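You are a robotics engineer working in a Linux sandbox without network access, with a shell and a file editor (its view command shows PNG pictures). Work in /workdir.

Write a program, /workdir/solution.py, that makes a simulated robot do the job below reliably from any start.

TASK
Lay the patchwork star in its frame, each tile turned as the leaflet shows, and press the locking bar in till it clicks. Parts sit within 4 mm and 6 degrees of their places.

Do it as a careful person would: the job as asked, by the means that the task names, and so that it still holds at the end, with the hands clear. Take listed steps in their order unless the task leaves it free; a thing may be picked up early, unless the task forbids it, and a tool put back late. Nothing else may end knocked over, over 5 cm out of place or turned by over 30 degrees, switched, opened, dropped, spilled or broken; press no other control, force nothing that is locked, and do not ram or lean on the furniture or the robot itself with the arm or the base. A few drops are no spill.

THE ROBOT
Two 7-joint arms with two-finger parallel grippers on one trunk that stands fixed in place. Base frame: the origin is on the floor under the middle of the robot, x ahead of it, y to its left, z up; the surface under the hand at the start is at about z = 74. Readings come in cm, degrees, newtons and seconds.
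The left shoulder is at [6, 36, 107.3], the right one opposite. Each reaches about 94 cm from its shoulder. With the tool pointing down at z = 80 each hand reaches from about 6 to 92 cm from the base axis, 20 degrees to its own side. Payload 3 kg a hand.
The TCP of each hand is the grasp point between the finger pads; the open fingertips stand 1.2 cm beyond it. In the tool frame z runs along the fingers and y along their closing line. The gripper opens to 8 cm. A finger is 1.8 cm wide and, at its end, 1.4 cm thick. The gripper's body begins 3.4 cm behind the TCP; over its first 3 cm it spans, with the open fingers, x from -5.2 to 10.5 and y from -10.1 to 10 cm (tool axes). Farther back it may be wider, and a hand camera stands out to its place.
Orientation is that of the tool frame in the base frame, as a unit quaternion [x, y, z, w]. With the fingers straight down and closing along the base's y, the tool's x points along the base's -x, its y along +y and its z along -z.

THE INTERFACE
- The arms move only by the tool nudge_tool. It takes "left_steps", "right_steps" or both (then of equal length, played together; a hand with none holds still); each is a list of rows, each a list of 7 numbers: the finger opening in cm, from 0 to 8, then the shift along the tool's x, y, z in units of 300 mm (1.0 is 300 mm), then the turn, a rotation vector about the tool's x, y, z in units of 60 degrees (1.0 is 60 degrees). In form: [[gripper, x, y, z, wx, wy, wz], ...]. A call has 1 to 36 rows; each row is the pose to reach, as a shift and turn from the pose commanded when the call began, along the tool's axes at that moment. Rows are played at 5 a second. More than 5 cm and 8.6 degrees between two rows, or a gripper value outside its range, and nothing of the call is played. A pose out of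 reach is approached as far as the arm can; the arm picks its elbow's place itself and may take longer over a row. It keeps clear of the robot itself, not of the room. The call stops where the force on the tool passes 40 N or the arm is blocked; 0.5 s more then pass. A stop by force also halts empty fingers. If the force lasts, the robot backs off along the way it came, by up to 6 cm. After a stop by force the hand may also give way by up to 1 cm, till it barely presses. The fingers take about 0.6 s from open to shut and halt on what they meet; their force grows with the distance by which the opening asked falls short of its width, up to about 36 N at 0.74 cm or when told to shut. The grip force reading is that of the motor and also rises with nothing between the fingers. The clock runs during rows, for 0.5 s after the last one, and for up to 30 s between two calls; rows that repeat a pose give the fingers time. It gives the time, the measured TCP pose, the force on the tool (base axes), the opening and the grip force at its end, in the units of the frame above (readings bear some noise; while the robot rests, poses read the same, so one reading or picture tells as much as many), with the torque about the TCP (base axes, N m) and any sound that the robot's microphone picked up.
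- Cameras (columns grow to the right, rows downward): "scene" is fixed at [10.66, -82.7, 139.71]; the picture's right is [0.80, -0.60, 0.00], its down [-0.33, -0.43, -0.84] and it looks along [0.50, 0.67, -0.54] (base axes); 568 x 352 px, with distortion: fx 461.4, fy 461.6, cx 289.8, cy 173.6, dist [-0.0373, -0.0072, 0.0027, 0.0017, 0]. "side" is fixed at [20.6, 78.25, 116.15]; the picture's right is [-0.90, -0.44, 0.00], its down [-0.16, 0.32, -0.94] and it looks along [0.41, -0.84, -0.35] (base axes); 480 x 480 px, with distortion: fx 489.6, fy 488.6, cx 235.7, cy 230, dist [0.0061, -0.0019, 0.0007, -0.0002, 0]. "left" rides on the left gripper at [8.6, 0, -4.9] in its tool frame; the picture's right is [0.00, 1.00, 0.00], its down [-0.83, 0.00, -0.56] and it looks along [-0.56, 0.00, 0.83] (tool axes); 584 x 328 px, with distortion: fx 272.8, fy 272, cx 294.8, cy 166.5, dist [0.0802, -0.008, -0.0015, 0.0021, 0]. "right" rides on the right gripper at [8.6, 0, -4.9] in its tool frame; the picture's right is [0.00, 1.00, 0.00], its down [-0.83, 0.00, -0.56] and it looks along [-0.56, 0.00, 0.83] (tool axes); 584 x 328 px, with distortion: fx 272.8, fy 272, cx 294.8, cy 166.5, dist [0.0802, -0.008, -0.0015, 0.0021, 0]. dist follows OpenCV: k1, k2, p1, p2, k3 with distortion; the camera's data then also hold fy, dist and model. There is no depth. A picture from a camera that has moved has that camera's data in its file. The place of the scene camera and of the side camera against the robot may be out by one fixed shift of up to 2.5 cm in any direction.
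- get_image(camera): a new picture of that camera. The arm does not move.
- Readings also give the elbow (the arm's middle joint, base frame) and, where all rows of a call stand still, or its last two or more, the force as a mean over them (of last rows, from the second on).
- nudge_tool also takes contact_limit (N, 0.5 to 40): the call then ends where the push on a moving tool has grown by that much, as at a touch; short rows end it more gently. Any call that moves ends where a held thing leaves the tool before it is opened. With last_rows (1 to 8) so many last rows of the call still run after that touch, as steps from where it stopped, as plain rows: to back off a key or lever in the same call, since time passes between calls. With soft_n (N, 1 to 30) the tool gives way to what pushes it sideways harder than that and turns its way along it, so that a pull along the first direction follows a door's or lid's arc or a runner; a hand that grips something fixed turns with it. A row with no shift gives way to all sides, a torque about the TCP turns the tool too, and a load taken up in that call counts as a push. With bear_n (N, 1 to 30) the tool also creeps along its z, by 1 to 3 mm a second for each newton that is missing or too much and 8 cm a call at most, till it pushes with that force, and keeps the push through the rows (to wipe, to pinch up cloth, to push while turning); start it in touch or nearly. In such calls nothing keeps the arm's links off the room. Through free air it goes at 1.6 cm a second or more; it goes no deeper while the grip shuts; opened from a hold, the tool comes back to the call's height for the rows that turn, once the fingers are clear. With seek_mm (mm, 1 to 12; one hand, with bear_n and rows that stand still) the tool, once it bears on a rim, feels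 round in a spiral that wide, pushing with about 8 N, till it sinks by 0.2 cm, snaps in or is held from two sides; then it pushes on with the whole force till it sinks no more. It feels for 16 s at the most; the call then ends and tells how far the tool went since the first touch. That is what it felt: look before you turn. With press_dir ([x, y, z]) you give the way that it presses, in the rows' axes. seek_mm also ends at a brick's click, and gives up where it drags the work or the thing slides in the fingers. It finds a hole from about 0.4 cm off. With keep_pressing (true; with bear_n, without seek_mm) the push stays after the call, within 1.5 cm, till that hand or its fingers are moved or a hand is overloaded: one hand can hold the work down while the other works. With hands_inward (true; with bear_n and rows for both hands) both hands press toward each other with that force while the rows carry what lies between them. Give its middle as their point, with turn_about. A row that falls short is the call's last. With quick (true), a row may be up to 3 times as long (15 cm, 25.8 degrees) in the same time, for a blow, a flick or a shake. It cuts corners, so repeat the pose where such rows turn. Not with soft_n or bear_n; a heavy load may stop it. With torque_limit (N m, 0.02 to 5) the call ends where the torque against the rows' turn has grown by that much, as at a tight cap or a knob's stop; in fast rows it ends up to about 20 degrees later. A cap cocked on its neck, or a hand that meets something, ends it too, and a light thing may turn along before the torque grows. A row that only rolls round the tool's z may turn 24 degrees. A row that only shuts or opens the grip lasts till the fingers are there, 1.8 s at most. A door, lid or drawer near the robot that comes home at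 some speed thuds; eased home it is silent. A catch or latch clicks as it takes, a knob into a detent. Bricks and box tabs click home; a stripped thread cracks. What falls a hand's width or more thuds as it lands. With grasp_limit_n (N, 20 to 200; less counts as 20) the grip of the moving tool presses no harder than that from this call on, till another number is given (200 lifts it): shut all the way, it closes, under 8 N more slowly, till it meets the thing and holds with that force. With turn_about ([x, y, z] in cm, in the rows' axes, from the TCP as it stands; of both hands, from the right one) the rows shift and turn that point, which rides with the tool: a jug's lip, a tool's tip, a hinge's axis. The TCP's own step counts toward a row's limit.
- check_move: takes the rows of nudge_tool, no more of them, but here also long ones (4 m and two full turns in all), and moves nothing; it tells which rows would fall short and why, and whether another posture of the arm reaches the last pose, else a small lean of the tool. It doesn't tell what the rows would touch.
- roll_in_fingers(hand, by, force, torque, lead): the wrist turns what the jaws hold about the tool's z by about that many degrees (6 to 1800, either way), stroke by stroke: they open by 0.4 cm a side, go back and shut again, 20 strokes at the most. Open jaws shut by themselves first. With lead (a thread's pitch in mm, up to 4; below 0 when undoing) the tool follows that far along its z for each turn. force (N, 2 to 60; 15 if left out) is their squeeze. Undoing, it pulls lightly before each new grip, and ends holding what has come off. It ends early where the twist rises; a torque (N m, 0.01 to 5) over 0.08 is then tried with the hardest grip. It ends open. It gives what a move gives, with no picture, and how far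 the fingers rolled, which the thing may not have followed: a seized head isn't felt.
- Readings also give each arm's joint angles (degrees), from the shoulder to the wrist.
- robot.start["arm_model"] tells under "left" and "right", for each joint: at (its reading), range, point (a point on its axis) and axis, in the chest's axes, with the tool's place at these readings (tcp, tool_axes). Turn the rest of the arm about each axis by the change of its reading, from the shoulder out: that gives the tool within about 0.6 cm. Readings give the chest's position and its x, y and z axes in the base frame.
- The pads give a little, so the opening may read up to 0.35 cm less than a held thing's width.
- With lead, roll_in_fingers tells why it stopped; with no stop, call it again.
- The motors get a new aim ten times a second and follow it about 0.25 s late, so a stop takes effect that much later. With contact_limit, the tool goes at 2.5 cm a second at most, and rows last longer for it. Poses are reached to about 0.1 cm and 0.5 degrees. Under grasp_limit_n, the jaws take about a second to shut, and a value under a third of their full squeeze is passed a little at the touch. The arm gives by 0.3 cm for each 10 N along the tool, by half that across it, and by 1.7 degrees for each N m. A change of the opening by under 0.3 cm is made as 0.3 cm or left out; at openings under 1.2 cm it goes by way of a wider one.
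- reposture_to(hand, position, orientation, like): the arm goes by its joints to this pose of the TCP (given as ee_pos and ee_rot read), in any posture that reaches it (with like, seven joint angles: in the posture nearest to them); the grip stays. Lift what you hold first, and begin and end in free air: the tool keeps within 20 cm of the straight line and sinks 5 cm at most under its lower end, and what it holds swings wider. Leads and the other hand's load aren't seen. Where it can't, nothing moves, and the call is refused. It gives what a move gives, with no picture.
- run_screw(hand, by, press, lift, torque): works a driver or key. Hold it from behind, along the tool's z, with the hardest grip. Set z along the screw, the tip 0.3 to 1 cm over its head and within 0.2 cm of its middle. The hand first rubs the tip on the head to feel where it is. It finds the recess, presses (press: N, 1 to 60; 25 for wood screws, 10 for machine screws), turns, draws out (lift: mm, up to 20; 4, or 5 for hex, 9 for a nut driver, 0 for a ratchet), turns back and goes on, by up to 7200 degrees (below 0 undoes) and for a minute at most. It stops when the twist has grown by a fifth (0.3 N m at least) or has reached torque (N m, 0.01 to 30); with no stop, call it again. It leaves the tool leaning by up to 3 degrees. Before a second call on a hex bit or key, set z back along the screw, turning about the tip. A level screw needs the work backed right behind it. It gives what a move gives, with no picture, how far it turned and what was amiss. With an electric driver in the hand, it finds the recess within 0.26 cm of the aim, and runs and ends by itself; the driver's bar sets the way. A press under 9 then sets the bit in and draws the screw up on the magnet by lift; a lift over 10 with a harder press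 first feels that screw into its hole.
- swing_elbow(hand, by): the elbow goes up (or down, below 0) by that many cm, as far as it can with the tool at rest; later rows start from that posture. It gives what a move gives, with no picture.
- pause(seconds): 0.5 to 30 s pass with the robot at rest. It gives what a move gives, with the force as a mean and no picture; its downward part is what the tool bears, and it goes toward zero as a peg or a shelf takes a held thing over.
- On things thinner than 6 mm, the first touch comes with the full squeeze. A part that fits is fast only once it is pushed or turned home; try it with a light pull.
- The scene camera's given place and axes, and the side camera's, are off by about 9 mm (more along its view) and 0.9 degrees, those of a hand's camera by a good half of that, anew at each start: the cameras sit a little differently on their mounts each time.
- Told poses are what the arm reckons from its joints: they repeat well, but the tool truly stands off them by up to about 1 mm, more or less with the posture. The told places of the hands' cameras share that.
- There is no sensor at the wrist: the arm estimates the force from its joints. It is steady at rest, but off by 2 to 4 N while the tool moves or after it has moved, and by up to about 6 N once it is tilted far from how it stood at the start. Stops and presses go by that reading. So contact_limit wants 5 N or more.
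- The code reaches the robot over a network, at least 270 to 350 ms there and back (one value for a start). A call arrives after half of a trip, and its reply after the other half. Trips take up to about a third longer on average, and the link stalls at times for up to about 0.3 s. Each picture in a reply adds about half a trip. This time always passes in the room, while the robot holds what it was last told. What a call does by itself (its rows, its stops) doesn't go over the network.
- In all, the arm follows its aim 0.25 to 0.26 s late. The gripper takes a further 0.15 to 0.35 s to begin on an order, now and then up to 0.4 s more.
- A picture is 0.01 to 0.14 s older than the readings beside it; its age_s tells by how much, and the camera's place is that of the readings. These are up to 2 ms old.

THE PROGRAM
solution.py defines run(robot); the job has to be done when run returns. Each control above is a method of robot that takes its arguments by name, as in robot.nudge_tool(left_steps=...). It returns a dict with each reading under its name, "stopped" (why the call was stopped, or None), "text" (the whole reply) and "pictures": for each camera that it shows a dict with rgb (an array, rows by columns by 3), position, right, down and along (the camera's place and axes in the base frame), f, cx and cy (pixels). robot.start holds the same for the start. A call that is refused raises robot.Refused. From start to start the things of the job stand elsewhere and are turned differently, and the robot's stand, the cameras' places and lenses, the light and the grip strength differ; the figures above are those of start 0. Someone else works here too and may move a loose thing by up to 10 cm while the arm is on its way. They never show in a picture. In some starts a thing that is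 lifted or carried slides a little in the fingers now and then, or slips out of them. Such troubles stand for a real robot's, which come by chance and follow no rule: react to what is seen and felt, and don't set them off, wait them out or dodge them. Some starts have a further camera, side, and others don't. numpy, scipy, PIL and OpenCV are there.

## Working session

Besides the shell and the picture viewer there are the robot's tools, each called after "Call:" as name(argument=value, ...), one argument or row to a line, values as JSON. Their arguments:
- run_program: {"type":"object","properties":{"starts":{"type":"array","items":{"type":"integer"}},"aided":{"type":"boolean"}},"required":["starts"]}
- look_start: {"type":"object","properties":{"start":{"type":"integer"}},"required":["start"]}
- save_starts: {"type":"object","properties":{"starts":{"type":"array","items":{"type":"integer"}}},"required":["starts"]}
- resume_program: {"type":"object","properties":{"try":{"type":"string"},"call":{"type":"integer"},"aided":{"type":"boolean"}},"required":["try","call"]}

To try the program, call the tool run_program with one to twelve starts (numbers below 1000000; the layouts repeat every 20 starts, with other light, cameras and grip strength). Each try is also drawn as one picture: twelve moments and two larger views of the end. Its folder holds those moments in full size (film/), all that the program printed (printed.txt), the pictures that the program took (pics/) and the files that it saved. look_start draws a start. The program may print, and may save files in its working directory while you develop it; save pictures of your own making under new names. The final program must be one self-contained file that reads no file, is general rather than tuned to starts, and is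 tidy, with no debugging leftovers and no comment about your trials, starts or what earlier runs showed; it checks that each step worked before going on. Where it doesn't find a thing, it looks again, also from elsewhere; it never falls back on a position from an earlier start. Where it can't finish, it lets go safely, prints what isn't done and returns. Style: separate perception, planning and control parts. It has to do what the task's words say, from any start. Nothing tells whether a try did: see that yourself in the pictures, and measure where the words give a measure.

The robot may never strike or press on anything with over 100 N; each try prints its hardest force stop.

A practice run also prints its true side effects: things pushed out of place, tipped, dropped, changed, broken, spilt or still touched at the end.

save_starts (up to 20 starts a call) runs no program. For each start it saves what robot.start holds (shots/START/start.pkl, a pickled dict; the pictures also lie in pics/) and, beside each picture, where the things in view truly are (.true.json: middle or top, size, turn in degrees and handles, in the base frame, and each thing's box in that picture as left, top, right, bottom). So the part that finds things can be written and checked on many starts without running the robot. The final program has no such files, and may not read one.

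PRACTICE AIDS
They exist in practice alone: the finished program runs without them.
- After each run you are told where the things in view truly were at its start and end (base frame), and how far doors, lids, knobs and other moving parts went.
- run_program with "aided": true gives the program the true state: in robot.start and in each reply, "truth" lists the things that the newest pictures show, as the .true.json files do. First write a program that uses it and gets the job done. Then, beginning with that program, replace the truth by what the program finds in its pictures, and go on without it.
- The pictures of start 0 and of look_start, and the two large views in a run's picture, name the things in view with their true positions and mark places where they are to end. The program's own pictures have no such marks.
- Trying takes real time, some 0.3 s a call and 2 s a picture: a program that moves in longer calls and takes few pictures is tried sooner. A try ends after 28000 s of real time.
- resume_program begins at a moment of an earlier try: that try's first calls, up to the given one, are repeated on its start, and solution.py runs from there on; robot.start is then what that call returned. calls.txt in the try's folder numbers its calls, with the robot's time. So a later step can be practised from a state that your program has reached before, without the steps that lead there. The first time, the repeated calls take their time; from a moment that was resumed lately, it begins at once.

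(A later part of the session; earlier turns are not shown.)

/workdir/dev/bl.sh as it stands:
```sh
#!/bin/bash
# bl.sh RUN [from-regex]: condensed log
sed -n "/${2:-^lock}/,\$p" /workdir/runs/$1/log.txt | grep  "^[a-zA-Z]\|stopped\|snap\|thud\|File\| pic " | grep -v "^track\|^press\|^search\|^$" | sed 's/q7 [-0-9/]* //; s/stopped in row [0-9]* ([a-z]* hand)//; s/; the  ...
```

```bash
cd /workdir && dev/bl.sh 023_start60 | cut -c1-220 | head -30; dev/bl.sh 023_start63 "row 3, place 3" | grep -v "^measure_held\|^work_at" | cut -c1-260 | head -90
```

```text
lock STATE #478
p88 p89 p90 find_bar -> True [ 74.05 -52.86  75.55] z-axis [-0.24  0.94  0.24] x-axis [0.97 0.23 0.06]
find -> pegs [ 10.73 -40.18  -0.83] [ 22.39 -49.44  -0.08]
approach -> right bar (74.05 -52.86 75.55 y10.4 t76.3) cost 12.8 open 3.4 grip [-7.75 -1.37  0.33]
p91 p92 fit_presented_bar -> 24 0.77 [-0.14 -0.16  0.61] [ 1.1  -1.2  -0.53]
p93 fit_presented_bar -> 25 0.76 [-0.19 -0.18  0.34] [ 1.24 -1.72 -0.52]
p94 fit_presented_bar -> 20 0.61 [ 0.03 -0.29  0.58] [ 4.89 -3.12 -3.17]
p95 fit_presented_bar -> 14 0.82 [ 0.47 -0.49  0.51] [-0.05 -0.75 -3.2 ]
p96 fit_presented_bar -> 16 0.94 [ 0.59 -0.36  0.64] [-0.02 -0.85 -3.31]
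p97 fit_presented_bar -> 16 0.73 [ 0.13 -0.38  0.35] [ 0.06 -0.81 -3.13]
p98 fit_presented_bar -> 18 1.00 [-0.12 -0.42  0.9 ] [-0.26  0.69 -5.44]
p99 fit_presented_bar -> 13 0.39 [-0.12 -0.21  2.29] [ -6.13 -14.43  -2.06]
put_down 
  #614 1039s r (53.70 -18.12 73.99 y-0 t60) e [-0.06 -0.04  7.46] 0.8 F [5.8 6.2 5.6] gap 1.70/0.6 : the force on the tool changed by as much as was asked
PRINT the locking bar: the hands didn't meet
p100 p101 p102 find_bar -> True [ 60.8  -19.59  77.3 ] z-axis [0.36 0.86 0.36] x-axis [ 0.93 -0.33 -0.14]
find -> pegs [ 8.39 -7.43  0.34] [ -2.82 -15.52   2.04]
approach -> left bar (60.80 -19.59 77.30 y-13.6 t69.1) cost 10.2 open 3.1 grip [-7.75 -0.76  0.  ]
p103 p104 fit_presented_bar -> 29 0.91 [-0.16  0.24  0.05] [ 0.32 -0.32  0.3 ]
fit STATE #658 [-3.   0.   1.7] z-axis [-0.  0. -1.] x-axis [ 1. -0. -0.]
p105 measure_held_bar -> [-2.84  0.    1.7 ] z-axis [-0.  0. -1.] x-axis [ 1. -0. -0.]
insert (57.68 -11.75 78.39 y90 t0)
  #664 1142s r (57.67 -11.76 79.11 y90 t0) e [-0.09 -0.15 -0.25] 0.7 F [ 0.6  2.  -0.1] gap 1.44/0.6 : it sank and bears again, or is held from two sides
insert -> True
p106 p107 p108 find_bar -> True [57.6  -8.93 76.76] z-axis [0.06 0.   1.  ] x-axis [-0. -1.  0.]
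find -> pegs [-0.2  -0.01  0.07] [-0.13 -0.01  0.06]
  #684 1196s r (56.81 -8.92 77.65 y90 t0) e [0.01 0.07 1.2 ] 0.6 F [-8.1 -2.9 27.9] gap 0.00/0.0  snap
p109 p110 p111 find_bar -> True [57.74 -8.88 76.71] z-axis [-0.05  0.    1.  ] x-axis [ 0. -1.  0.]
find -> pegs [0.07 0.01 0.02] [0.07 0.01 0.01]
p112 review -> []
bring_tile ======== the pinwheel tile of row 3, place 3
approach -> left pinwheel (63.45 37.50 75.81 y-111.3 t0.0) cost 0.0 open 5.7 grip [0.   0.   0.75]
p62 update_tiles -> pin(63.41 37.47 75.79 y-111.4 t0.0)
p63 measure_held -> [0.02 0.   0.75] z-axis [-0.  0. -1.] x-axis [-1. -0.  0.] was [ 0.   -0.    0.75] z-axis [-0.  0. -1.] x-axis [-1. -0.  0.]
  #334 547s l (63.13 -1.61 80.14 y-90 t0) e [ 0.24 20.07 -0.04] 10.7 F [-0.6 -1.1 -1.3] gap 3.48/3.5 : the held thing left the tool
p64 update_tiles -> pla(51.78 25.42 75.72 y82.8 t22.3)
PRINT the pinwheel tile of row 3, place 3: the tile slipped out of the fingers
p65 measure_laid -> None
p66 p67 p68 p69 p70 p71 p72 p73 find_bar -> True [ 69.4  -38.86  76.8 ] z-axis [ 0.   -0.02  1.  ] x-axis [ 1.  0. -0.]
sta(74.90 -25.19 75.86 y62.5 t0.0) sta(78.60 -17.88 75.86 y-100.3 t0.0) pin(63.42 28.20 75.86 y-105.9 t0.0) pla(51.76 25.53 75.75 y82.2 t20.8) pla(81.74 -32.37 75.86 y2.6 t0.0) sta(83.73 27.11 75.64 y
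p74 update_tiles -> 
p75 review -> []
bring_tile ======== the pinwheel tile of row 3, place 3
approach -> left pinwheel (63.42 28.20 75.86 y-105.9 t0.0) cost 0.0 open 5.7 grip [0.   0.   0.75]
p76 update_tiles -> pin(63.40 28.18 75.81 y-106.1 t0.0) pla(51.76 25.53 75.75 y82.2 t20.8)
p77 measure_held -> [-0.06  0.    0.75] z-axis [-0.  0. -1.] x-axis [-1. -0.  0.] was [-0.    0.    0.75] z-axis [-0.  0. -1.] x-axis [-1. -0.  0.]
p78 measure_held -> [-0.09  0.    0.75] z-axis [-0.  0. -1.] x-axis [-1. -0.  0.] was [-0.06  0.    0.75] z-axis [-0.  0. -1.] x-axis [-1. -0.  0.]
p79 measure_laid -> off [0.09 0.16] -0.1
bring_tile ======== the star tile of row 3, place 4
approach -> right star (74.90 -25.19 75.86 y62.5 t0.0) cost 0.0 open 5.7 grip [0.   0.   0.75]
p80 update_tiles -> sta(74.87 -25.19 75.84 y62.5 t0.0) sta(78.60 -17.88 75.86 y-100.3 t0.0) pla(81.74 -32.37 75.86 y2.6 t0.0)
p81 measure_held -> [0.08 0.01 0.69] z-axis [-0.01  0.   -1.  ] x-axis [-1.    0.    0.01] was [0.   0.   0.75] z-axis [-0.  0. -1.] x-axis [-1.  0.  0.]
p82 measure_held -> [0.07 0.   0.74] z-axis [-0.03  0.   -1.  ] x-axis [-1.    0.    0.03] was [0.08 0.01 0.69] z-axis [-0.01  0.   -1.  ] x-axis [-1.    0.    0.01]
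p83 measure_laid -> off [0.17 0.22] 0.1
bring_tile ======== the plain tile of row 4, place 1
approach -> right plain (81.74 -32.37 75.86 y2.6 t0.0) cost 0.0 open 5.7 grip [0.   0.   0.75]
p84 update_tiles -> pla(81.77 -32.37 75.83 y2.4 t0.0)
p85 measure_held -> [-0.    0.01  0.65] z-axis [-0. -0. -1.] x-axis [-1. -0.  0.] was [0.   0.   0.75] z-axis [-0. -0. -1.] x-axis [-1.  0.  0.]
p86 measure_held -> [0.04 0.01 1.67] z-axis [-0.02  0.01 -1.  ] x-axis [-1.   -0.01  0.02] was [-0.    0.01  0.65] z-axis [-0. -0. -1.] x-axis [-1. -0.  0.]
p87 p88 p89 find_frame -> True (67.26 1.96 75.76 y1.6 t0.0)
measure_laid -> off [ 0.2 -0.6] -1.2
p90 measure_laid -> off [ 0.22 -0.65] -0.7
p91 measure_laid -> off [ 0.23 -0.68] -0.4
PRINT the plain tile of row 4, place 1: the tile was not seen in its cell
p92 measure_laid -> off [ 0.21 -0.67] -0.4
p93 p94 p95 p96 p97 p98 p99 p100 find_bar -> True [ 69.39 -38.9   76.77] z-axis [0.   0.01 1.  ] x-axis [ 1. -0. -0.]
pla(60.56 7.66 76.65 y1.3 t0.0) sta(78.57 -17.88 75.85 y-100.4 t0.0) pla(51.68 25.45 75.66 y82.8 t20.6) sta(83.78 27.11 75.58 y140.4 t14.1)
p101 update_tiles -> pla(60.56 7.63 76.65 y1.3 t0.0)
p102 p103 measure_laid -> off [-0.86  0.03] -3.6
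review -> ['the pinwheel tile of row 3, place 3']
p104 update_tiles -> sta(64.34 -4.90 76.65 y88.1 t0.0) pla(60.56 7.61 76.65 y1.2 t0.0) pin(64.21 -0.51 76.65 y-92.2 t0.0)
bring_tile ======== the pinwheel tile of row 3, place 3
approach -> left plain (60.56 7.61 76.65 y1.2 t0.0) cost 11.6 open 5.7 grip [0.  0.  1.4]
p105 update_tiles -> pin(64.21 -0.51 76.65 y-92.2 t0.0) pla(60.48 7.63 76.64 y1.5 t0.0)
p106 update_tiles -> sta(64.34 -4.89 76.64 y88.3 t0.0) pin(64.18 -0.49 76.64 y-91.9 t0.0) pla(60.53 7.64 76.64 y1.2 t0.0)
PRINT the pinwheel tile of row 3, place 3: the tile was not where it had been seen
p107 review -> []
bring_tile ======== the pinwheel tile of row 3, place 3
approach -> left plain (60.53 7.64 76.64 y1.2 t0.0) cost 11.6 open 5.7 grip [0.  0.  1.4]
p108 update_tiles -> pin(64.18 -0.49 76.64 y-91.9 t0.0) pla(60.59 7.63 76.62 y1.4 t0.0)
p109 update_tiles -> sta(64.36 -4.91 76.64 y88.1 t0.0) pin(64.22 -0.52 76.64 y-92.0 t0.0) pla(60.57 7.63 76.65 y1.2 t0.0)
PRINT the pinwheel tile of row 3, place 3: the tile was not where it had been seen
p110 review -> []
bring_tile ======== the pinwheel tile of row 3, place 3
approach -> left plain (60.57 7.63 76.65 y1.2 t0.0) cost 12.0 open 5.7 grip [0.   0.   1.51]
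p111 update_tiles -> pin(64.22 -0.52 76.64 y-92.0 t0.0) pla(60.54 7.65 76.61 y1.1 t0.0)
p112 update_tiles -> sta(64.32 -4.88 76.63 y88.3 t0.0) pin(64.16 -0.49 76.63 y-92.0 t0.0) pla(60.51 7.66 76.65 y1.2 t0.0)
PRINT the pinwheel tile of row 3, place 3: the tile was not where it had been seen
p113 review -> []
bring_tile ======== the pinwheel tile of row 3, place 3
approach -> left plain (60.51 7.66 76.65 y1.2 t0.0) cost 12.0 open 5.7 grip [0.   0.   1.51]
p114 update_tiles -> pin(64.16 -0.49 76.63 y-92.0 t0.0) pla(60.48 7.63 76.60 y1.1 t0.0)
p115 update_tiles -> sta(64.31 -4.91 76.63 y88.3 t0.0) pin(64.16 -0.51 76.62 y-91.9 t0.0) pla(60.52 7.63 76.65 y1.2 t0.0)
PRINT the pinwheel tile of row 3, place 3: the tile was not where it had been seen
p116 review -> []
bring_tile ======== the pinwheel tile of row 3, place 3
approach -> left plain (60.52 7.63 76.65 y1.2 t0.0) cost 12.0 open 5.7 grip [0.   0.   1.51]
p117 update_tiles -> pin(64.16 -0.51 76.62 y-91.9 t0.0) pla(60.55 7.61 76.62 y1.3 t0.0)
p118 update_tiles -> sta(64.35 -4.87 76.63 y88.2 t0.0) pin(64.20 -0.49 76.62 y-92.1 t0.0) pla(60.56 7.65 76.65 y1.3 t0.0)
PRINT the pinwheel tile of row 3, place 3: the tile was not where it had been seen
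p119 review -> []
bring_tile ======== the pinwheel tile of row 3, place 3
approach -> left plain (60.56 7.65 76.65 y1.3 t0.0) cost 12.1 open 5.7 grip [0.   0.   1.51]
p120 update_tiles -> pin(64.20 -0.49 76.62 y-92.1 t0.0) pla(60.57 7.63 76.62 y1.1 t0.0)
p121 update_tiles -> sta(64.36 -4.87 76.62 y88.0 t0.0) pin(64.21 -0.50 76.62 y-92.0 t0.0) pla(60.55 7.65 76.65 y1.1 t0.0)
PRINT the pinwheel tile of row 3, place 3: the tile was not where it had been seen
p122 review -> []
bring_tile ======== the pinwheel tile of row 3, place 3
approach -> right plain (60.55 7.65 76.65 y1.1 t0.0) cost 11.6 open 5.7 grip [0.  0.  1.4]
p123 update_tiles -> pin(64.21 -0.50 76.62 y-92.0 t0.0) pla(60.52 7.83 76.62 y1.2 t0.0)
p124 update_tiles -> sta(64.39 -4.67 76.62 y88.2 t0.0) pin(64.24 -0.29 76.61 y-92.0 t0.0) pla(60.58 7.88 76.65 y1.0 t0.0)
PRINT the pinwheel tile of row 3, place 3: the tile was not where it had been seen
p125 review -> []
bring_tile ======== the pinwheel tile of row 3, place 3
approach -> right plain (60.58 7.88 76.65 y1.0 t0.0) cost 11.6 open 5.7 grip [0.  0.  1.4]
p126 update_tiles -> pin(64.24 -0.29 76.61 y-92.0 t0.0) pla(60.63 7.85 76.64 y1.1 t0.0)
p127 update_tiles -> sta(64.43 -4.71 76.62 y88.2 t0.0) pla(60.63 7.86 76.65 y1.1 t0.0) pin(64.27 -0.30 76.65 y-92.2 t0.0)
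PRINT the pinwheel tile of row 3, place 3: the tile was not where it had been seen
p128 review -> []
bring_tile ======== the pinwheel tile of row 3, place 3
```

```bash
cd /workdir; ls; ls dev dev/src; wc -l dev/src/*; cat dev/build.sh
```

```text
__pycache__
dev
pics
runs
shots
solution.py
start0
view
dev:
bl.sh
build.sh
cal004.pkl
col.py
debug.py
e1.py
e2.py
e3.py
e4.py
e5.py
e6.py
e7.py
ed.py
good012.py
good022.py
lib.py
m2.py
m3.py
mkff.py
mkstate.py
mksurv.py
mont.py
scenes.pkl
sheet.py
src
st.py
st6.py
sum.py
t1.py
t10.py
t11.py
t12.py
t13.py
t14.py
t15.py
t16.py
t17.py
t18.py
t19.py
t2.py
t20.py
t21.py
t22.py
t23.py
t24.py
t25.py
t26.py
t27.py
t3.py
t4.py
t40.py
t41.py
t42.py
t43.py
t44.py
t45.py
t46.py
t47.py
t48.py
t49.py
t5.py
t50.py
t51.py
t6.py
t7.py
t8.py
t9.py
tail.py
v.py
x10.py
x11.py
x12.py
x6.py
x7.py
x8.py
x9.py
xbase.py

dev/src:
10_geometry.py
20_things.py
30_views.py
32_tiles.py
34_frame.py
36_bar.py
37_calibration.py
38_scene.py
50_reach.py
52_tiles_plan.py
54_bar_plan.py
70_arm.py
72_workplace.py
74_tile_layer.py
76_bar_fitter.py
90_run.py
   158 dev/src/10_geometry.py
    94 dev/src/20_things.py
   392 dev/src/30_views.py
   172 dev/src/32_tiles.py
   130 dev/src/34_frame.py
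   137 dev/src/36_bar.py
    70 dev/src/37_calibration.py
   249 dev/src/38_scene.py
    82 dev/src/50_reach.py
   257 dev/src/52_tiles_plan.py
   135 dev/src/54_bar_plan.py
   115 dev/src/70_arm.py
   186 dev/src/72_workplace.py
   250 dev/src/74_tile_layer.py
   225 dev/src/76_bar_fitter.py
    17 dev/src/90_run.py
  2669 total
#!/bin/bash
# build.sh [extra files...]  -> solution.py
cd /workdir
cat dev/src/*.py "$@" | python3 -c "import sys; print(sys.stdin.read().rstrip())" > solution.py
python3 -m py_compile solution.py && wc -l solution.py
```

```bash
cd /workdir; cat dev/src/38_scene.py dev/src/74_tile_layer.py
```

```text
# =============================================================================
# Perception: the scene as the pictures have shown it so far
# =============================================================================
SEARCH_XS, SEARCH_YS = (30.0, 105.0), (-80.0, 65.0)
TRACKING = np.array([0.6, 0.6, 0.3, 4.0, 4.0, 8.0])
FRAME_TRACKING = np.array([0.2, 0.2, 0.02, 0.05, 0.05, 0.6])
FRAME_FLOOR = Box.spanning((FRAME_NEAR, FRAME_INNER), (-FRAME_INNER, FRAME_INNER), (-FRAME_BASE, 0))


def window(point, radius):
    return (point[0] - radius, point[0] + radius), (point[1] - radius, point[1] + radius)


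def slid_to(p, view, z):
    """A pose slid along the view's line of sight to a height."""
    way = p[:3, 3] - view.eye
    return shift(*(way * (z - p[2, 3]) / way[2])) @ p


class Scene:
    def __init__(self):
        self.table_z = TABLE_Z
        self.frame = self.leaflet = self.mat = self.tray = self.bar = None
        self.rests = []
        self.loose = []
        self.laid = {}

    @property
    def tile_top_z(self):
        return self.table_z + MAT_THICKNESS + TILE_HEIGHT

    @property
    def floor_z(self):
        return self.table_z + MAT_THICKNESS + FRAME_BASE

    def laid_boxes(self):
        return [Box(self.frame @ p, TILE_HALF) for p in self.laid.values()]

    def leaflet_boxes(self):
        return [] if self.leaflet is None else leaflet_boxes(self.leaflet)

    def screens(self):
        """What hides the table from the cameras, and may itself look like tiles."""
        return self.leaflet_boxes() + self.laid_boxes()

    def blockers(self):
        bar = [] if self.bar is None else [self.bar.box().grown(0.2)]
        return self.screens() + bar + [tile.box() for tile in self.loose]

    def bar_screens(self):
        """What hides the bar; the dark gap beside the laid tiles passes for its wood and is left out too."""
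        wider = [box.grown((0.35, 0.35, 0.2)) for box in self.screens()]
        return wider + [tile.box() for tile in self.loose]

    def room(self, without=None, more=()):
        """Everything that a hand has to keep clear of."""
        boxes = [Box.spanning((0, 200), (-200, 200), (self.table_z - 10, self.table_z)), *self.rests, *more]
        boxes += [box for box in (self.mat, self.tray) if box is not None]
        boxes += [box.grown(0.6) for box in self.leaflet_boxes()]
        if self.frame is not None:
            boxes += frame_boxes(self.frame) + self.laid_boxes()
        if self.bar is not None:
            boxes += self.bar.pegs() if without is self.bar else self.bar.boxes()
        return Solids(boxes + [tile.box() for tile in self.loose if tile is not without])

    def ground(self, point, radius=0.0):
        """The height of the level surface under a disc; None where it spans a step."""
        for box, rim in ((FRAME_FLOOR.moved(self.frame), FRAME_OUTER - FRAME_INNER), (self.mat, 0.0)):
            beyond = (abs(apply(inverse(box.pose), point)) - box.half)[:2].max()
            if beyond <= -radius:
                return box.pose[2, 3] + box.half[2]
            if beyond < radius + rim:
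                return None
        return self.table_z

    def find_frame(self, views):
        """Find the frame anew; tells whether its edges bear it out, and else leaves it as it was known."""
        before, self.frame = self.frame, spot_frame(views, SEARCH_XS, SEARCH_YS, self.floor_z)
        if self.frame is not None:
            fit = fit_frame(views, self.frame, reaches=(1.0, 0.5, 0.25, 0.1), blockers=self.blockers())
            if fit.hits(3.0) >= 16 and fit.support(3.0) > 0.55 and is_near(fit.pose, self.frame, 2.5, 8.0):
                self.frame = self.on_floor(fit.pose)
                return True
        self.frame = before
        return False

    def on_floor(self, p):
        return level_pose((*p[:2, 3], self.floor_z), yaw_of(p))

    def find_fixtures(self, views):
        """Find the frame, the leaflet, the mat and the tray; tells whether the first two were found."""
        if not self.find_frame(views):
            return False
        x, y = self.frame[:2, 3]
        leaflet = find_leaflet(views, (x + 8, x + 28), (y - 45, y + 45), self.table_z)
        self.leaflet = self.leaflet if leaflet is None else leaflet
        self.loose = [tile for tile in self.loose if not self.is_print(tile.pose)]
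        self.mat = find_mat(views, SEARCH_XS, SEARCH_YS, self.table_z, self.frame, self.screens())
        self.tray = find_tray(views, SEARCH_XS, SEARCH_YS, self.table_z, self.screens()) or self.tray
        return leaflet is not None

    def find_rests(self, views):
        self.rests = find_rests(views, self.mat, self.blockers() + frame_boxes(self.frame))

    def find_bar(self, views, xs=SEARCH_XS, ys=SEARCH_YS):
        """Find the bar on the table, in the frame or on the tiles; tells whether its whole pose is known."""
        heights = [self.table_z + 2.0] + ([self.floor_z + 1.4, self.floor_z + 2.6] if self.laid else [])
        spots = [p for p in (spot_bar(views, xs, ys, z, self.leaflet_boxes()) for z in heights) if p is not None]
        seat = bar_seats(self.frame)[0] @ shift(z=0.2)
        starts = spots + ([self.bar.pose] if self.bar else [])
        starts += [seat] if any(separation(p, seat)[0] < 3.0 for p in starts) else []
        fit = locate_bar(views, starts, self.bar_screens())
        self.bar = Bar(fit.pose) if fit else Bar(spots[0]) if spots else None
        return fit is not None

    def find_tiles(self, views, cameras):
        """Find the loose tiles in many views and, by them, the seats of the cameras."""
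        sightings = gather_tiles(views, SEARCH_XS, SEARCH_YS, self.tile_top_z, self.screens())
        sightings = {tile: seen for tile, seen in sightings.items() if self.is_loose(tile, seen[0].view)}
        if cameras:
            self.table_z = calibrate(sightings, cameras, self.table_z)
        self.loose = list(sightings)
        for tile in self.loose:
            if len(sightings[tile]) == 1 or not cameras:
                self.settle(tile, sightings[tile][0].view)

    def is_loose(self, tile, view):
        """Whether a tile that a view shows can lie like that, and is neither a laid one nor a picture of one."""
        if not -1.8 < tile.pose[2, 3] - TILE_HALF[2] - self.table_z < 6.0 or tilt_of(tile.pose) > 55:
            return False
        if self.is_print(slid_to(tile.pose, view, self.table_z + TILE_HALF[2])):
            return False
        level = slid_to(tile.pose, view, self.floor_z + TILE_HALF[2])
        twins = [Tile(cell.kind, self.frame @ p) for cell, p in self.laid.items() if cell.kind == tile.kind]
        return not any(is_near(level, turned_like(twin, level), 1.2, 15.0) for twin in twins)

    def is_print(self, p):
        """Whether what passes for a tile at this pose is a part of the leaflet."""
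        if self.leaflet is None:
            return False
        behind, aside, _ = apply(inverse(self.leaflet @ turn(Y, LEAFLET_LEAN)), p[:3, 3])
        return behind > -0.8 and abs(aside) < LEAFLET_WIDTH / 2 + 0.5

    def settle(self, tile, view):
        """One view leaves a tile's distance unsure: bring it to rest on what is under it."""
        middle = tile.pose[:3, 3]
        ground = self.ground(middle)
        if ground is not None and tilt_of(tile.pose) < 6 and middle[2] < ground + TILE_HALF[2] + 0.8:
            flat = level_pose(slid_to(tile.pose, view, ground + TILE_HALF[2])[:3, 3], yaw_of(tile.pose))
            fit = fit_tile(view, Tile(tile.kind, flat), FLAT, (0.3, 0.15))
            if fit.support() > 0.85:
                tile.pose = fit.pose
                return
        corners = tile.box().corners()
        lowest = corners[np.argmin(corners[:, 2])]
        ground = self.ground(lowest, 0.6)
        if ground is not None and tilt_of(tile.pose) > 8 and abs(ground - lowest[2]) < 0.6:
            tile.pose = slid_to(tile.pose, view, middle[2] + ground - lowest[2])

    def track_tile(self, tile, view):
        """Bring a tile's pose up to date; False if the view doesn't show it there."""
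        for spread in (FLAT, TRACKING) if tilt_of(tile.pose) < 0.5 else (TRACKING,):
            fit = fit_tile(view, tile, spread)
            if confirms(view, tile.kind, fit):
                tile.pose = fit.pose
                if spread is not FLAT:
                    self.settle(tile, view)
                return True
        return False

    def update_tiles(self, view, around, radius):
        """Bring the loose tiles near a point up to date with a view."""
        unseen, seen = [], []
        for tile in list(self.loose):
            near = np.linalg.norm((tile.pose[:3, 3] - around)[:2]) < radius
            if not near or not shows_tile(view, tile.pose, self.screens()):
                unseen.append(tile)
            elif self.track_tile(tile, view):
                seen.append(tile)
            else:
                self.loose.remove(tile)
        known = self.screens() + [tile.box() for tile in seen]
        found = [tile for tile, _ in detect_tiles(view, *window(around, radius + 4), self.tile_top_z, known)]
        for tile in found + self.tiles_on_top(view):
            def distance(other):
                return np.linalg.norm((other.pose - tile.pose)[:3, 3])
            if not self.is_loose(tile, view) or any(distance(other) < 1.7 for other in seen):
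                continue
            self.settle(tile, view)
            rivals = [other for other in unseen if other in self.loose
                      and (distance(other) < 3.0 or other.kind == tile.kind and self.missing(tile.kind) <= 0)]
            if rivals:
                self.loose.remove(min(rivals, key=distance))
            self.loose.append(tile)
            seen.append(tile)

    def tiles_on_top(self, view):
        """Missing tiles that have come to lie on the laid ones, or lean on them."""
        if not (self.laid and self.lacks_tiles()):
            return []
        found = detect_tiles(view, *window(self.frame[:3, 3], FRAME_OUTER + 5), self.floor_z + 1.7 * TILE_HEIGHT)
        return [tile for tile, _ in found
                if self.missing(tile.kind) > 0 and tile.pose[2, 3] > self.floor_z + TILE_HALF[2] + 0.6]

    def missing(self, kind):
        """How many tiles of a kind are neither laid nor known to lie about."""
        return (sum(cell.kind == kind and cell not in self.laid for cell in CELLS)
                - sum(tile.kind == kind for tile in self.loose))

    def lacks_tiles(self):
        return any(self.missing(kind) > 0 for kind in TILE_COLOURS)

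    def track_frame(self, views, spread=FRAME_TRACKING):
        """Refine the frame's pose; False if the views show that it isn't about there any more."""
        start, blockers = self.on_floor(self.frame), self.blockers()
        fit = fit_frame(views, start, spread, (0.3, 0.12), blockers)
        if fit.tried() < 8:
            return shows_walls(views, start, blockers)
        if fit.support() <= 0.6:
            fit = max((fit_frame(views, shift(x, y) @ start, 2 * spread, (0.5, 0.25, 0.12), blockers)
                       for x, y in itertools.product((0.0, -0.5, 0.5), repeat=2)), key=Fit.hits)
        if fit.support() > 0.6 and is_near(fit.pose, start, 1.5, 5.0) and shows_walls(views, fit.pose, blockers):
            self.frame = self.on_floor(fit.pose)
            return True
        return False

    def add_laid(self, cell, p):
        self.laid[cell] = p
        self.loose = [tile for tile in self.loose if separation(tile.pose, self.frame @ p)[0] > 1.7]

    def is_covered(self, cell, view):
        """Whether a loose tile hides some of a laid one from a view."""
        top = apply(self.frame @ self.laid[cell], np.concatenate(FACE_POINTS))
        return any(tile.box().grown(0.3).blocks(view.eye, top).any() for tile in self.loose)

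    def take_back(self, first):
        """Count the laid tiles from a cell on as loose again."""
        for cell in CELLS[CELLS.index(first):]:
            if cell in self.laid:
                self.loose.append(Tile(cell.kind, self.frame @ self.laid.pop(cell)))

    def measure_laid(self, view, cell, expected):
        """A tile's pose in the frame, looked for near an expected one; None if it isn't there."""
        fit = fit_tile(view, Tile(cell.kind, self.frame @ expected), FLAT, (0.7, 0.3, 0.12))
        if fit.hits() >= 6 and (print_match(view, cell.kind, fit.pose) or 0) > 0.55:
            return inverse(self.frame) @ fit.pose
        return None


# =============================================================================
# Control: laying the tiles
# =============================================================================
TILE_SQUEEZE = 3.5     # the opening asked for when a tile is gripped
MOST_TILE_MOVES, MOST_SEARCHES = 90, 15


class TileLayer:
    def __init__(self, workplace):
        self.place, self.scene = workplace, workplace.scene

    def lay_all(self):
        """Lay the whole pattern, row by row; tells whether it is seen to be complete."""
        for _ in range(MOST_TILE_MOVES):
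            cell = next((cell for cell in CELLS if cell not in self.scene.laid), None)
            if cell is not None:
                self.work_at(cell)
            elif self.recount():
                return True
            if self.place.searches >= MOST_SEARCHES:
                break
        return False

    def work_at(self, cell):
        """Move one tile for the sake of a cell; unless that fills it, see how things stand."""
        scene, lost = self.scene, False
        try:
            self.bring_tile(cell)
        except Setback as setback:
            print(f"{cell}: {setback}")
            lost = isinstance(setback, Lost)
        if cell in scene.laid:
            return
        if lost or scene.lacks_tiles():
            self.check_cell(cell)
            if cell in scene.laid:
                return
            self.place.search()
            self.look_round(scene.frame[:3, 3])
        # A missing tile may lie on the laid ones, and make those look out of place.
        if not scene.lacks_tiles() or self.place.searches % 3 == 0:
            self.recount()

    def recount(self):
        """Tells whether the laid tiles are all in place; if not, those from the first flaw on count as loose."""
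        flawed = self.review()
        if flawed:
            self.scene.take_back(flawed[0])
            self.look_round(self.scene.frame[:3, 3])
        return not flawed

    def review(self):
        """Look over the laid tiles; gives the cells whose tile is no longer as the leaflet shows it."""
        scene, middle, cells = self.scene, self.scene.frame[:3, 3], [c for c in CELLS if c in self.scene.laid]
        if not cells:
            return []
        arm = self.place.use_nearer(middle)
        view = self.place.look_at(arm, middle, 27.0, (20, 10, 0))
        if view is None:
            return []
        self.place.confirm_frame(arm, [view])
        for cell in cells:
            match = print_match(view, cell.kind, scene.frame @ scene.laid[cell]) or 0
            if match < 0.65 and not scene.is_covered(cell, view):
                del scene.laid[cell]
                self.check_cell(cell, arm)
        return [cell for cell in cells if cell not in scene.laid]

    def check_cell(self, cell, arm=None):
        """Look into a cell; gives the pose in the frame of the tile that belongs there, if it is about there."""
        scene, seat = self.scene, cell.pose(LAY_PITCH)
        middle = apply(scene.frame, seat[:3, 3])
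        arm = arm or self.place.use_nearer(middle)
        view = self.place.look_at(arm, middle, 17.0)
        if view is None:
            return None
        self.place.confirm_frame(arm, [view])
        found = scene.measure_laid(view, cell, seat)
        if found is not None and is_home(cell, found):
            scene.add_laid(cell, found)
        return found

    def choose(self, cell, tiles):
        """Ways to take one of the tiles, the best first."""
        scene, reaches = self.scene, self.place.reaches

        def cost(pick):
            return (pick.cost + 20 * self.place.tries.count(pick) + 0.5 * self.place.is_parked(pick.side)
                    - 3 * is_near_frame(scene, pick.thing) + np.linalg.norm((pick.tool - scene.frame)[:2, 3]) / 100)

        picks = direct_picks(scene, reaches, cell, [tile for tile in tiles if tile.kind == cell.kind])
        if min(map(cost, picks), default=99) > 8:
            picks += makeshift_picks(scene, reaches, tiles)
        if not picks:
            picks = makeshift_picks(scene, reaches, neighbours_of(scene, tiles))
        return sorted(picks, key=cost)

    def bring_tile(self, cell):
        """Take a tile, and lay it in the cell or else put it where it is easier to take."""
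        scene = self.scene
        tiles = tiles_in_the_way(scene, cell) or [tile for tile in scene.loose if tile.kind == cell.kind]
        picks = self.choose(cell, tiles)
        if not picks:
            self.look_round(self.place.drag(tiles).pose[:3, 3])
            return
        pick = self.place.approach(picks)
        arm, kind = self.place.arms[pick.side], pick.thing.kind
        held = self.take(arm, pick)
        wanted = kind == cell.kind and not tiles_in_the_way(scene, cell)
        direct = wanted and plan_laying(scene, scene.room(), arm.reach, cell, held) is not None
        if direct and self.lay(arm, cell, held):
            return
        self.set_aside(arm, kind, self.inspect(arm, kind, held)[0], cell if wanted and not direct else None)
        if direct:
            raise Lost("something kept the tile out of its cell")

    def take(self, arm, pick):
        """Look, grip and lift; gives the tile's pose in the tool."""
        scene, tile = self.scene, pick.thing
        self.grip(arm, pick)
        held = inverse(arm.aim) @ tile.pose
        scene.loose.remove(tile)
        lift = max(scene.floor_z + TILE_HEIGHT + CARRY_CLEARANCE - tile.box().corners()[:, 2].min(), 1.5)
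        arm.rise(lift)
        return self.inspect(arm, tile.kind, held)[0]

    def grip(self, arm, pick):
        scene, tile = self.scene, pick.thing
        place = tile.pose[:3, 3]
        scene.update_tiles(arm.look(), place, 9.0)
        if tile not in scene.loose:
            self.look_round(place, arm)
            raise Setback("the tile was not where it had been seen")
        if not pick.assess(scene.room(without=tile), arm.reach) or not arm.fly([pick.hover], opening=pick.opening):
            raise Setback("seen from near, the grip had no room")
        arm.follow([pick.tool], pace=0.5, contact_limit=TOUCH)
        if separation(arm.aim, pick.tool)[0] < 0.55:
            arm.set_jaws(TILE_SQUEEZE)
            if self.is_holding(arm):
                return
        arm.set_jaws(pick.opening)
        arm.fly([pick.hover], pace=1.0)
        self.look_round(place, arm)
        raise Setback("the fingers didn't get hold of the tile")

    @staticmethod
    def is_holding(arm):
        return arm.opening == TILE_SQUEEZE and TILE_SQUEEZE + 0.35 < arm.gap < 6.6

    def check_hold(self, arm):
        if not self.is_holding(arm):
            below = arm.aim[:3, 3] * (1, 1, 0) + self.scene.tile_top_z * Z
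            arm.rise(3.0)
            self.look_round(below, arm)
            raise Setback("the tile slipped out of the fingers")

    def inspect(self, arm, kind, held):
        """The held tile's pose in the tool as the camera sees it now, and that view without the tile."""
        self.check_hold(arm)
        view = arm.look()
        seen = measure_held(view, kind, held)
        held = held if seen is None else seen
        view.hide(Box(view.tool @ held, TILE_HALF), 0.2)
        return held, view

    def look_round(self, point, arm=None):
        view = self.place.look_at(arm or self.place.use_nearer(point), point, 26.0)
        if view is not None:
            self.scene.update_tiles(view, point, 15.0)

    def lay(self, arm, cell, held):
        """Put the held tile in its cell; False, with the tile still held, if that can't be done."""
        scene, just_found = self.scene, False
        for attempt in range(4):
            laying = plan_laying(scene, scene.room(), arm.reach, cell, held)
            if laying is None or not self.place.travel(arm, laying.above, load=[Box(held, TILE_HALF)]):
                break
            held, view = self.inspect(arm, cell.kind, held)
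            if scene.track_frame([view]) or just_found:
                laying = plan_laying(scene, scene.room(), arm.reach, cell, held, 0.12 * attempt)
                if laying is not None and self.lower(arm, laying):
                    self.release(arm)
                    self.push_home(arm, cell, laying.pusher)
                    return True
            just_found = self.place.find_frame(arm, [Box(held, TILE_HALF)])
        self.check_hold(arm)
        return False

    def lower(self, arm, laying):
        """Bring the tile down beside its neighbour and slide it up to that; False if it met something."""
        low, beside, down = laying.lowering
        arm.fly([laying.above], pace=1.0)
        reached = arm.follow([low], pace=0.5, contact_limit=TOUCH)
        if reached or separation(arm.aim, low)[0] < 0.15:
            arm.follow([beside], pace=0.3, contact_limit=TOUCH)
            arm.follow([shift(z=down[2, 3] - arm.aim[2, 3]) @ arm.aim], pace=0.3, contact_limit=TOUCH)
        self.check_hold(arm)
        if arm.measured[2, 3] - down[2, 3] < 0.3 and separation(arm.aim, down)[0] < 0.5:
            return True
        arm.rise(laying.above[2, 3] - arm.aim[2, 3], pace=0.7)
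        return False

    @staticmethod
    def release(arm, rise=2.2):
        arm.set_jaws(max(arm.gap + 0.7, RELEASE_OPENING))
        arm.rise(rise, pace=0.8)

    def push(self, arm, pusher, run_up):
        """Come down before a tile with shut fingers, push it to the pusher's pose and draw off."""
        frame = self.scene.frame
        before = along_frame(frame, x=-run_up) @ pusher
        arm.fly([shift(z=2.0) @ before], pace=2.0, opening=0.0)
        if arm.follow([before], pace=0.5, rest=0, contact_limit=TOUCH):
            arm.follow([pusher], pace=0.4, rest=2, contact_limit=TOUCH)
        drawn = along_frame(frame, x=-0.4) @ arm.aim
        arm.fly([drawn, shift(z=3.0) @ drawn], pace=1.0)

    def push_home(self, arm, cell, pusher):
        """Push the tile into its cell, and look whether it lies there."""
        scene = self.scene
        in_frame, run_up = inverse(scene.frame) @ pusher, LAY_SHORT + 0.6
        for further in (0.0, 0.1, 0.25):
            if further and not self.place.travel(arm, scene.frame @ shift(x=-run_up, z=3.0) @ in_frame, 0.0):
                break
            self.push(arm, scene.frame @ shift(x=further) @ in_frame, run_up)
            if self.check_cell(cell, arm) is None or cell in scene.laid:
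                break
        if cell not in scene.laid:
            raise Lost("the tile was not seen in its cell")

    def set_aside(self, arm, kind, held, cell):
        scene = self.scene
        plans = plan_setting_aside(scene, self.place.reaches, arm.side, arm.aim, held, kind, cell)
        for down in itertools.islice(plans, 6):
            above = shift(z=max(arm.aim[2, 3] - down[2, 3], 3.0)) @ down
            if self.place.travel(arm, above, load=[Box(held, TILE_HALF)]):
                arm.follow([down], pace=0.5, contact_limit=TOUCH)
                self.check_hold(arm)
                if arm.aim[2, 3] - down[2, 3] < 0.6:
                    break
                arm.fly([above], pace=1.0)
            self.check_hold(arm)
        else:
            arm.follow([shift(z=-6.0) @ arm.aim], pace=0.5, contact_limit=TOUCH)
        rest = arm.aim @ held
        self.release(arm, rise=4.0)
        middle = rest[:3, 3] * (1, 1, 0) + (scene.ground(rest[:3, 3]) or scene.frame[2, 3]) * Z + TILE_HALF[2] * Z
        scene.loose.append(Tile(kind, level_pose(middle, yaw_of(rest))))
```

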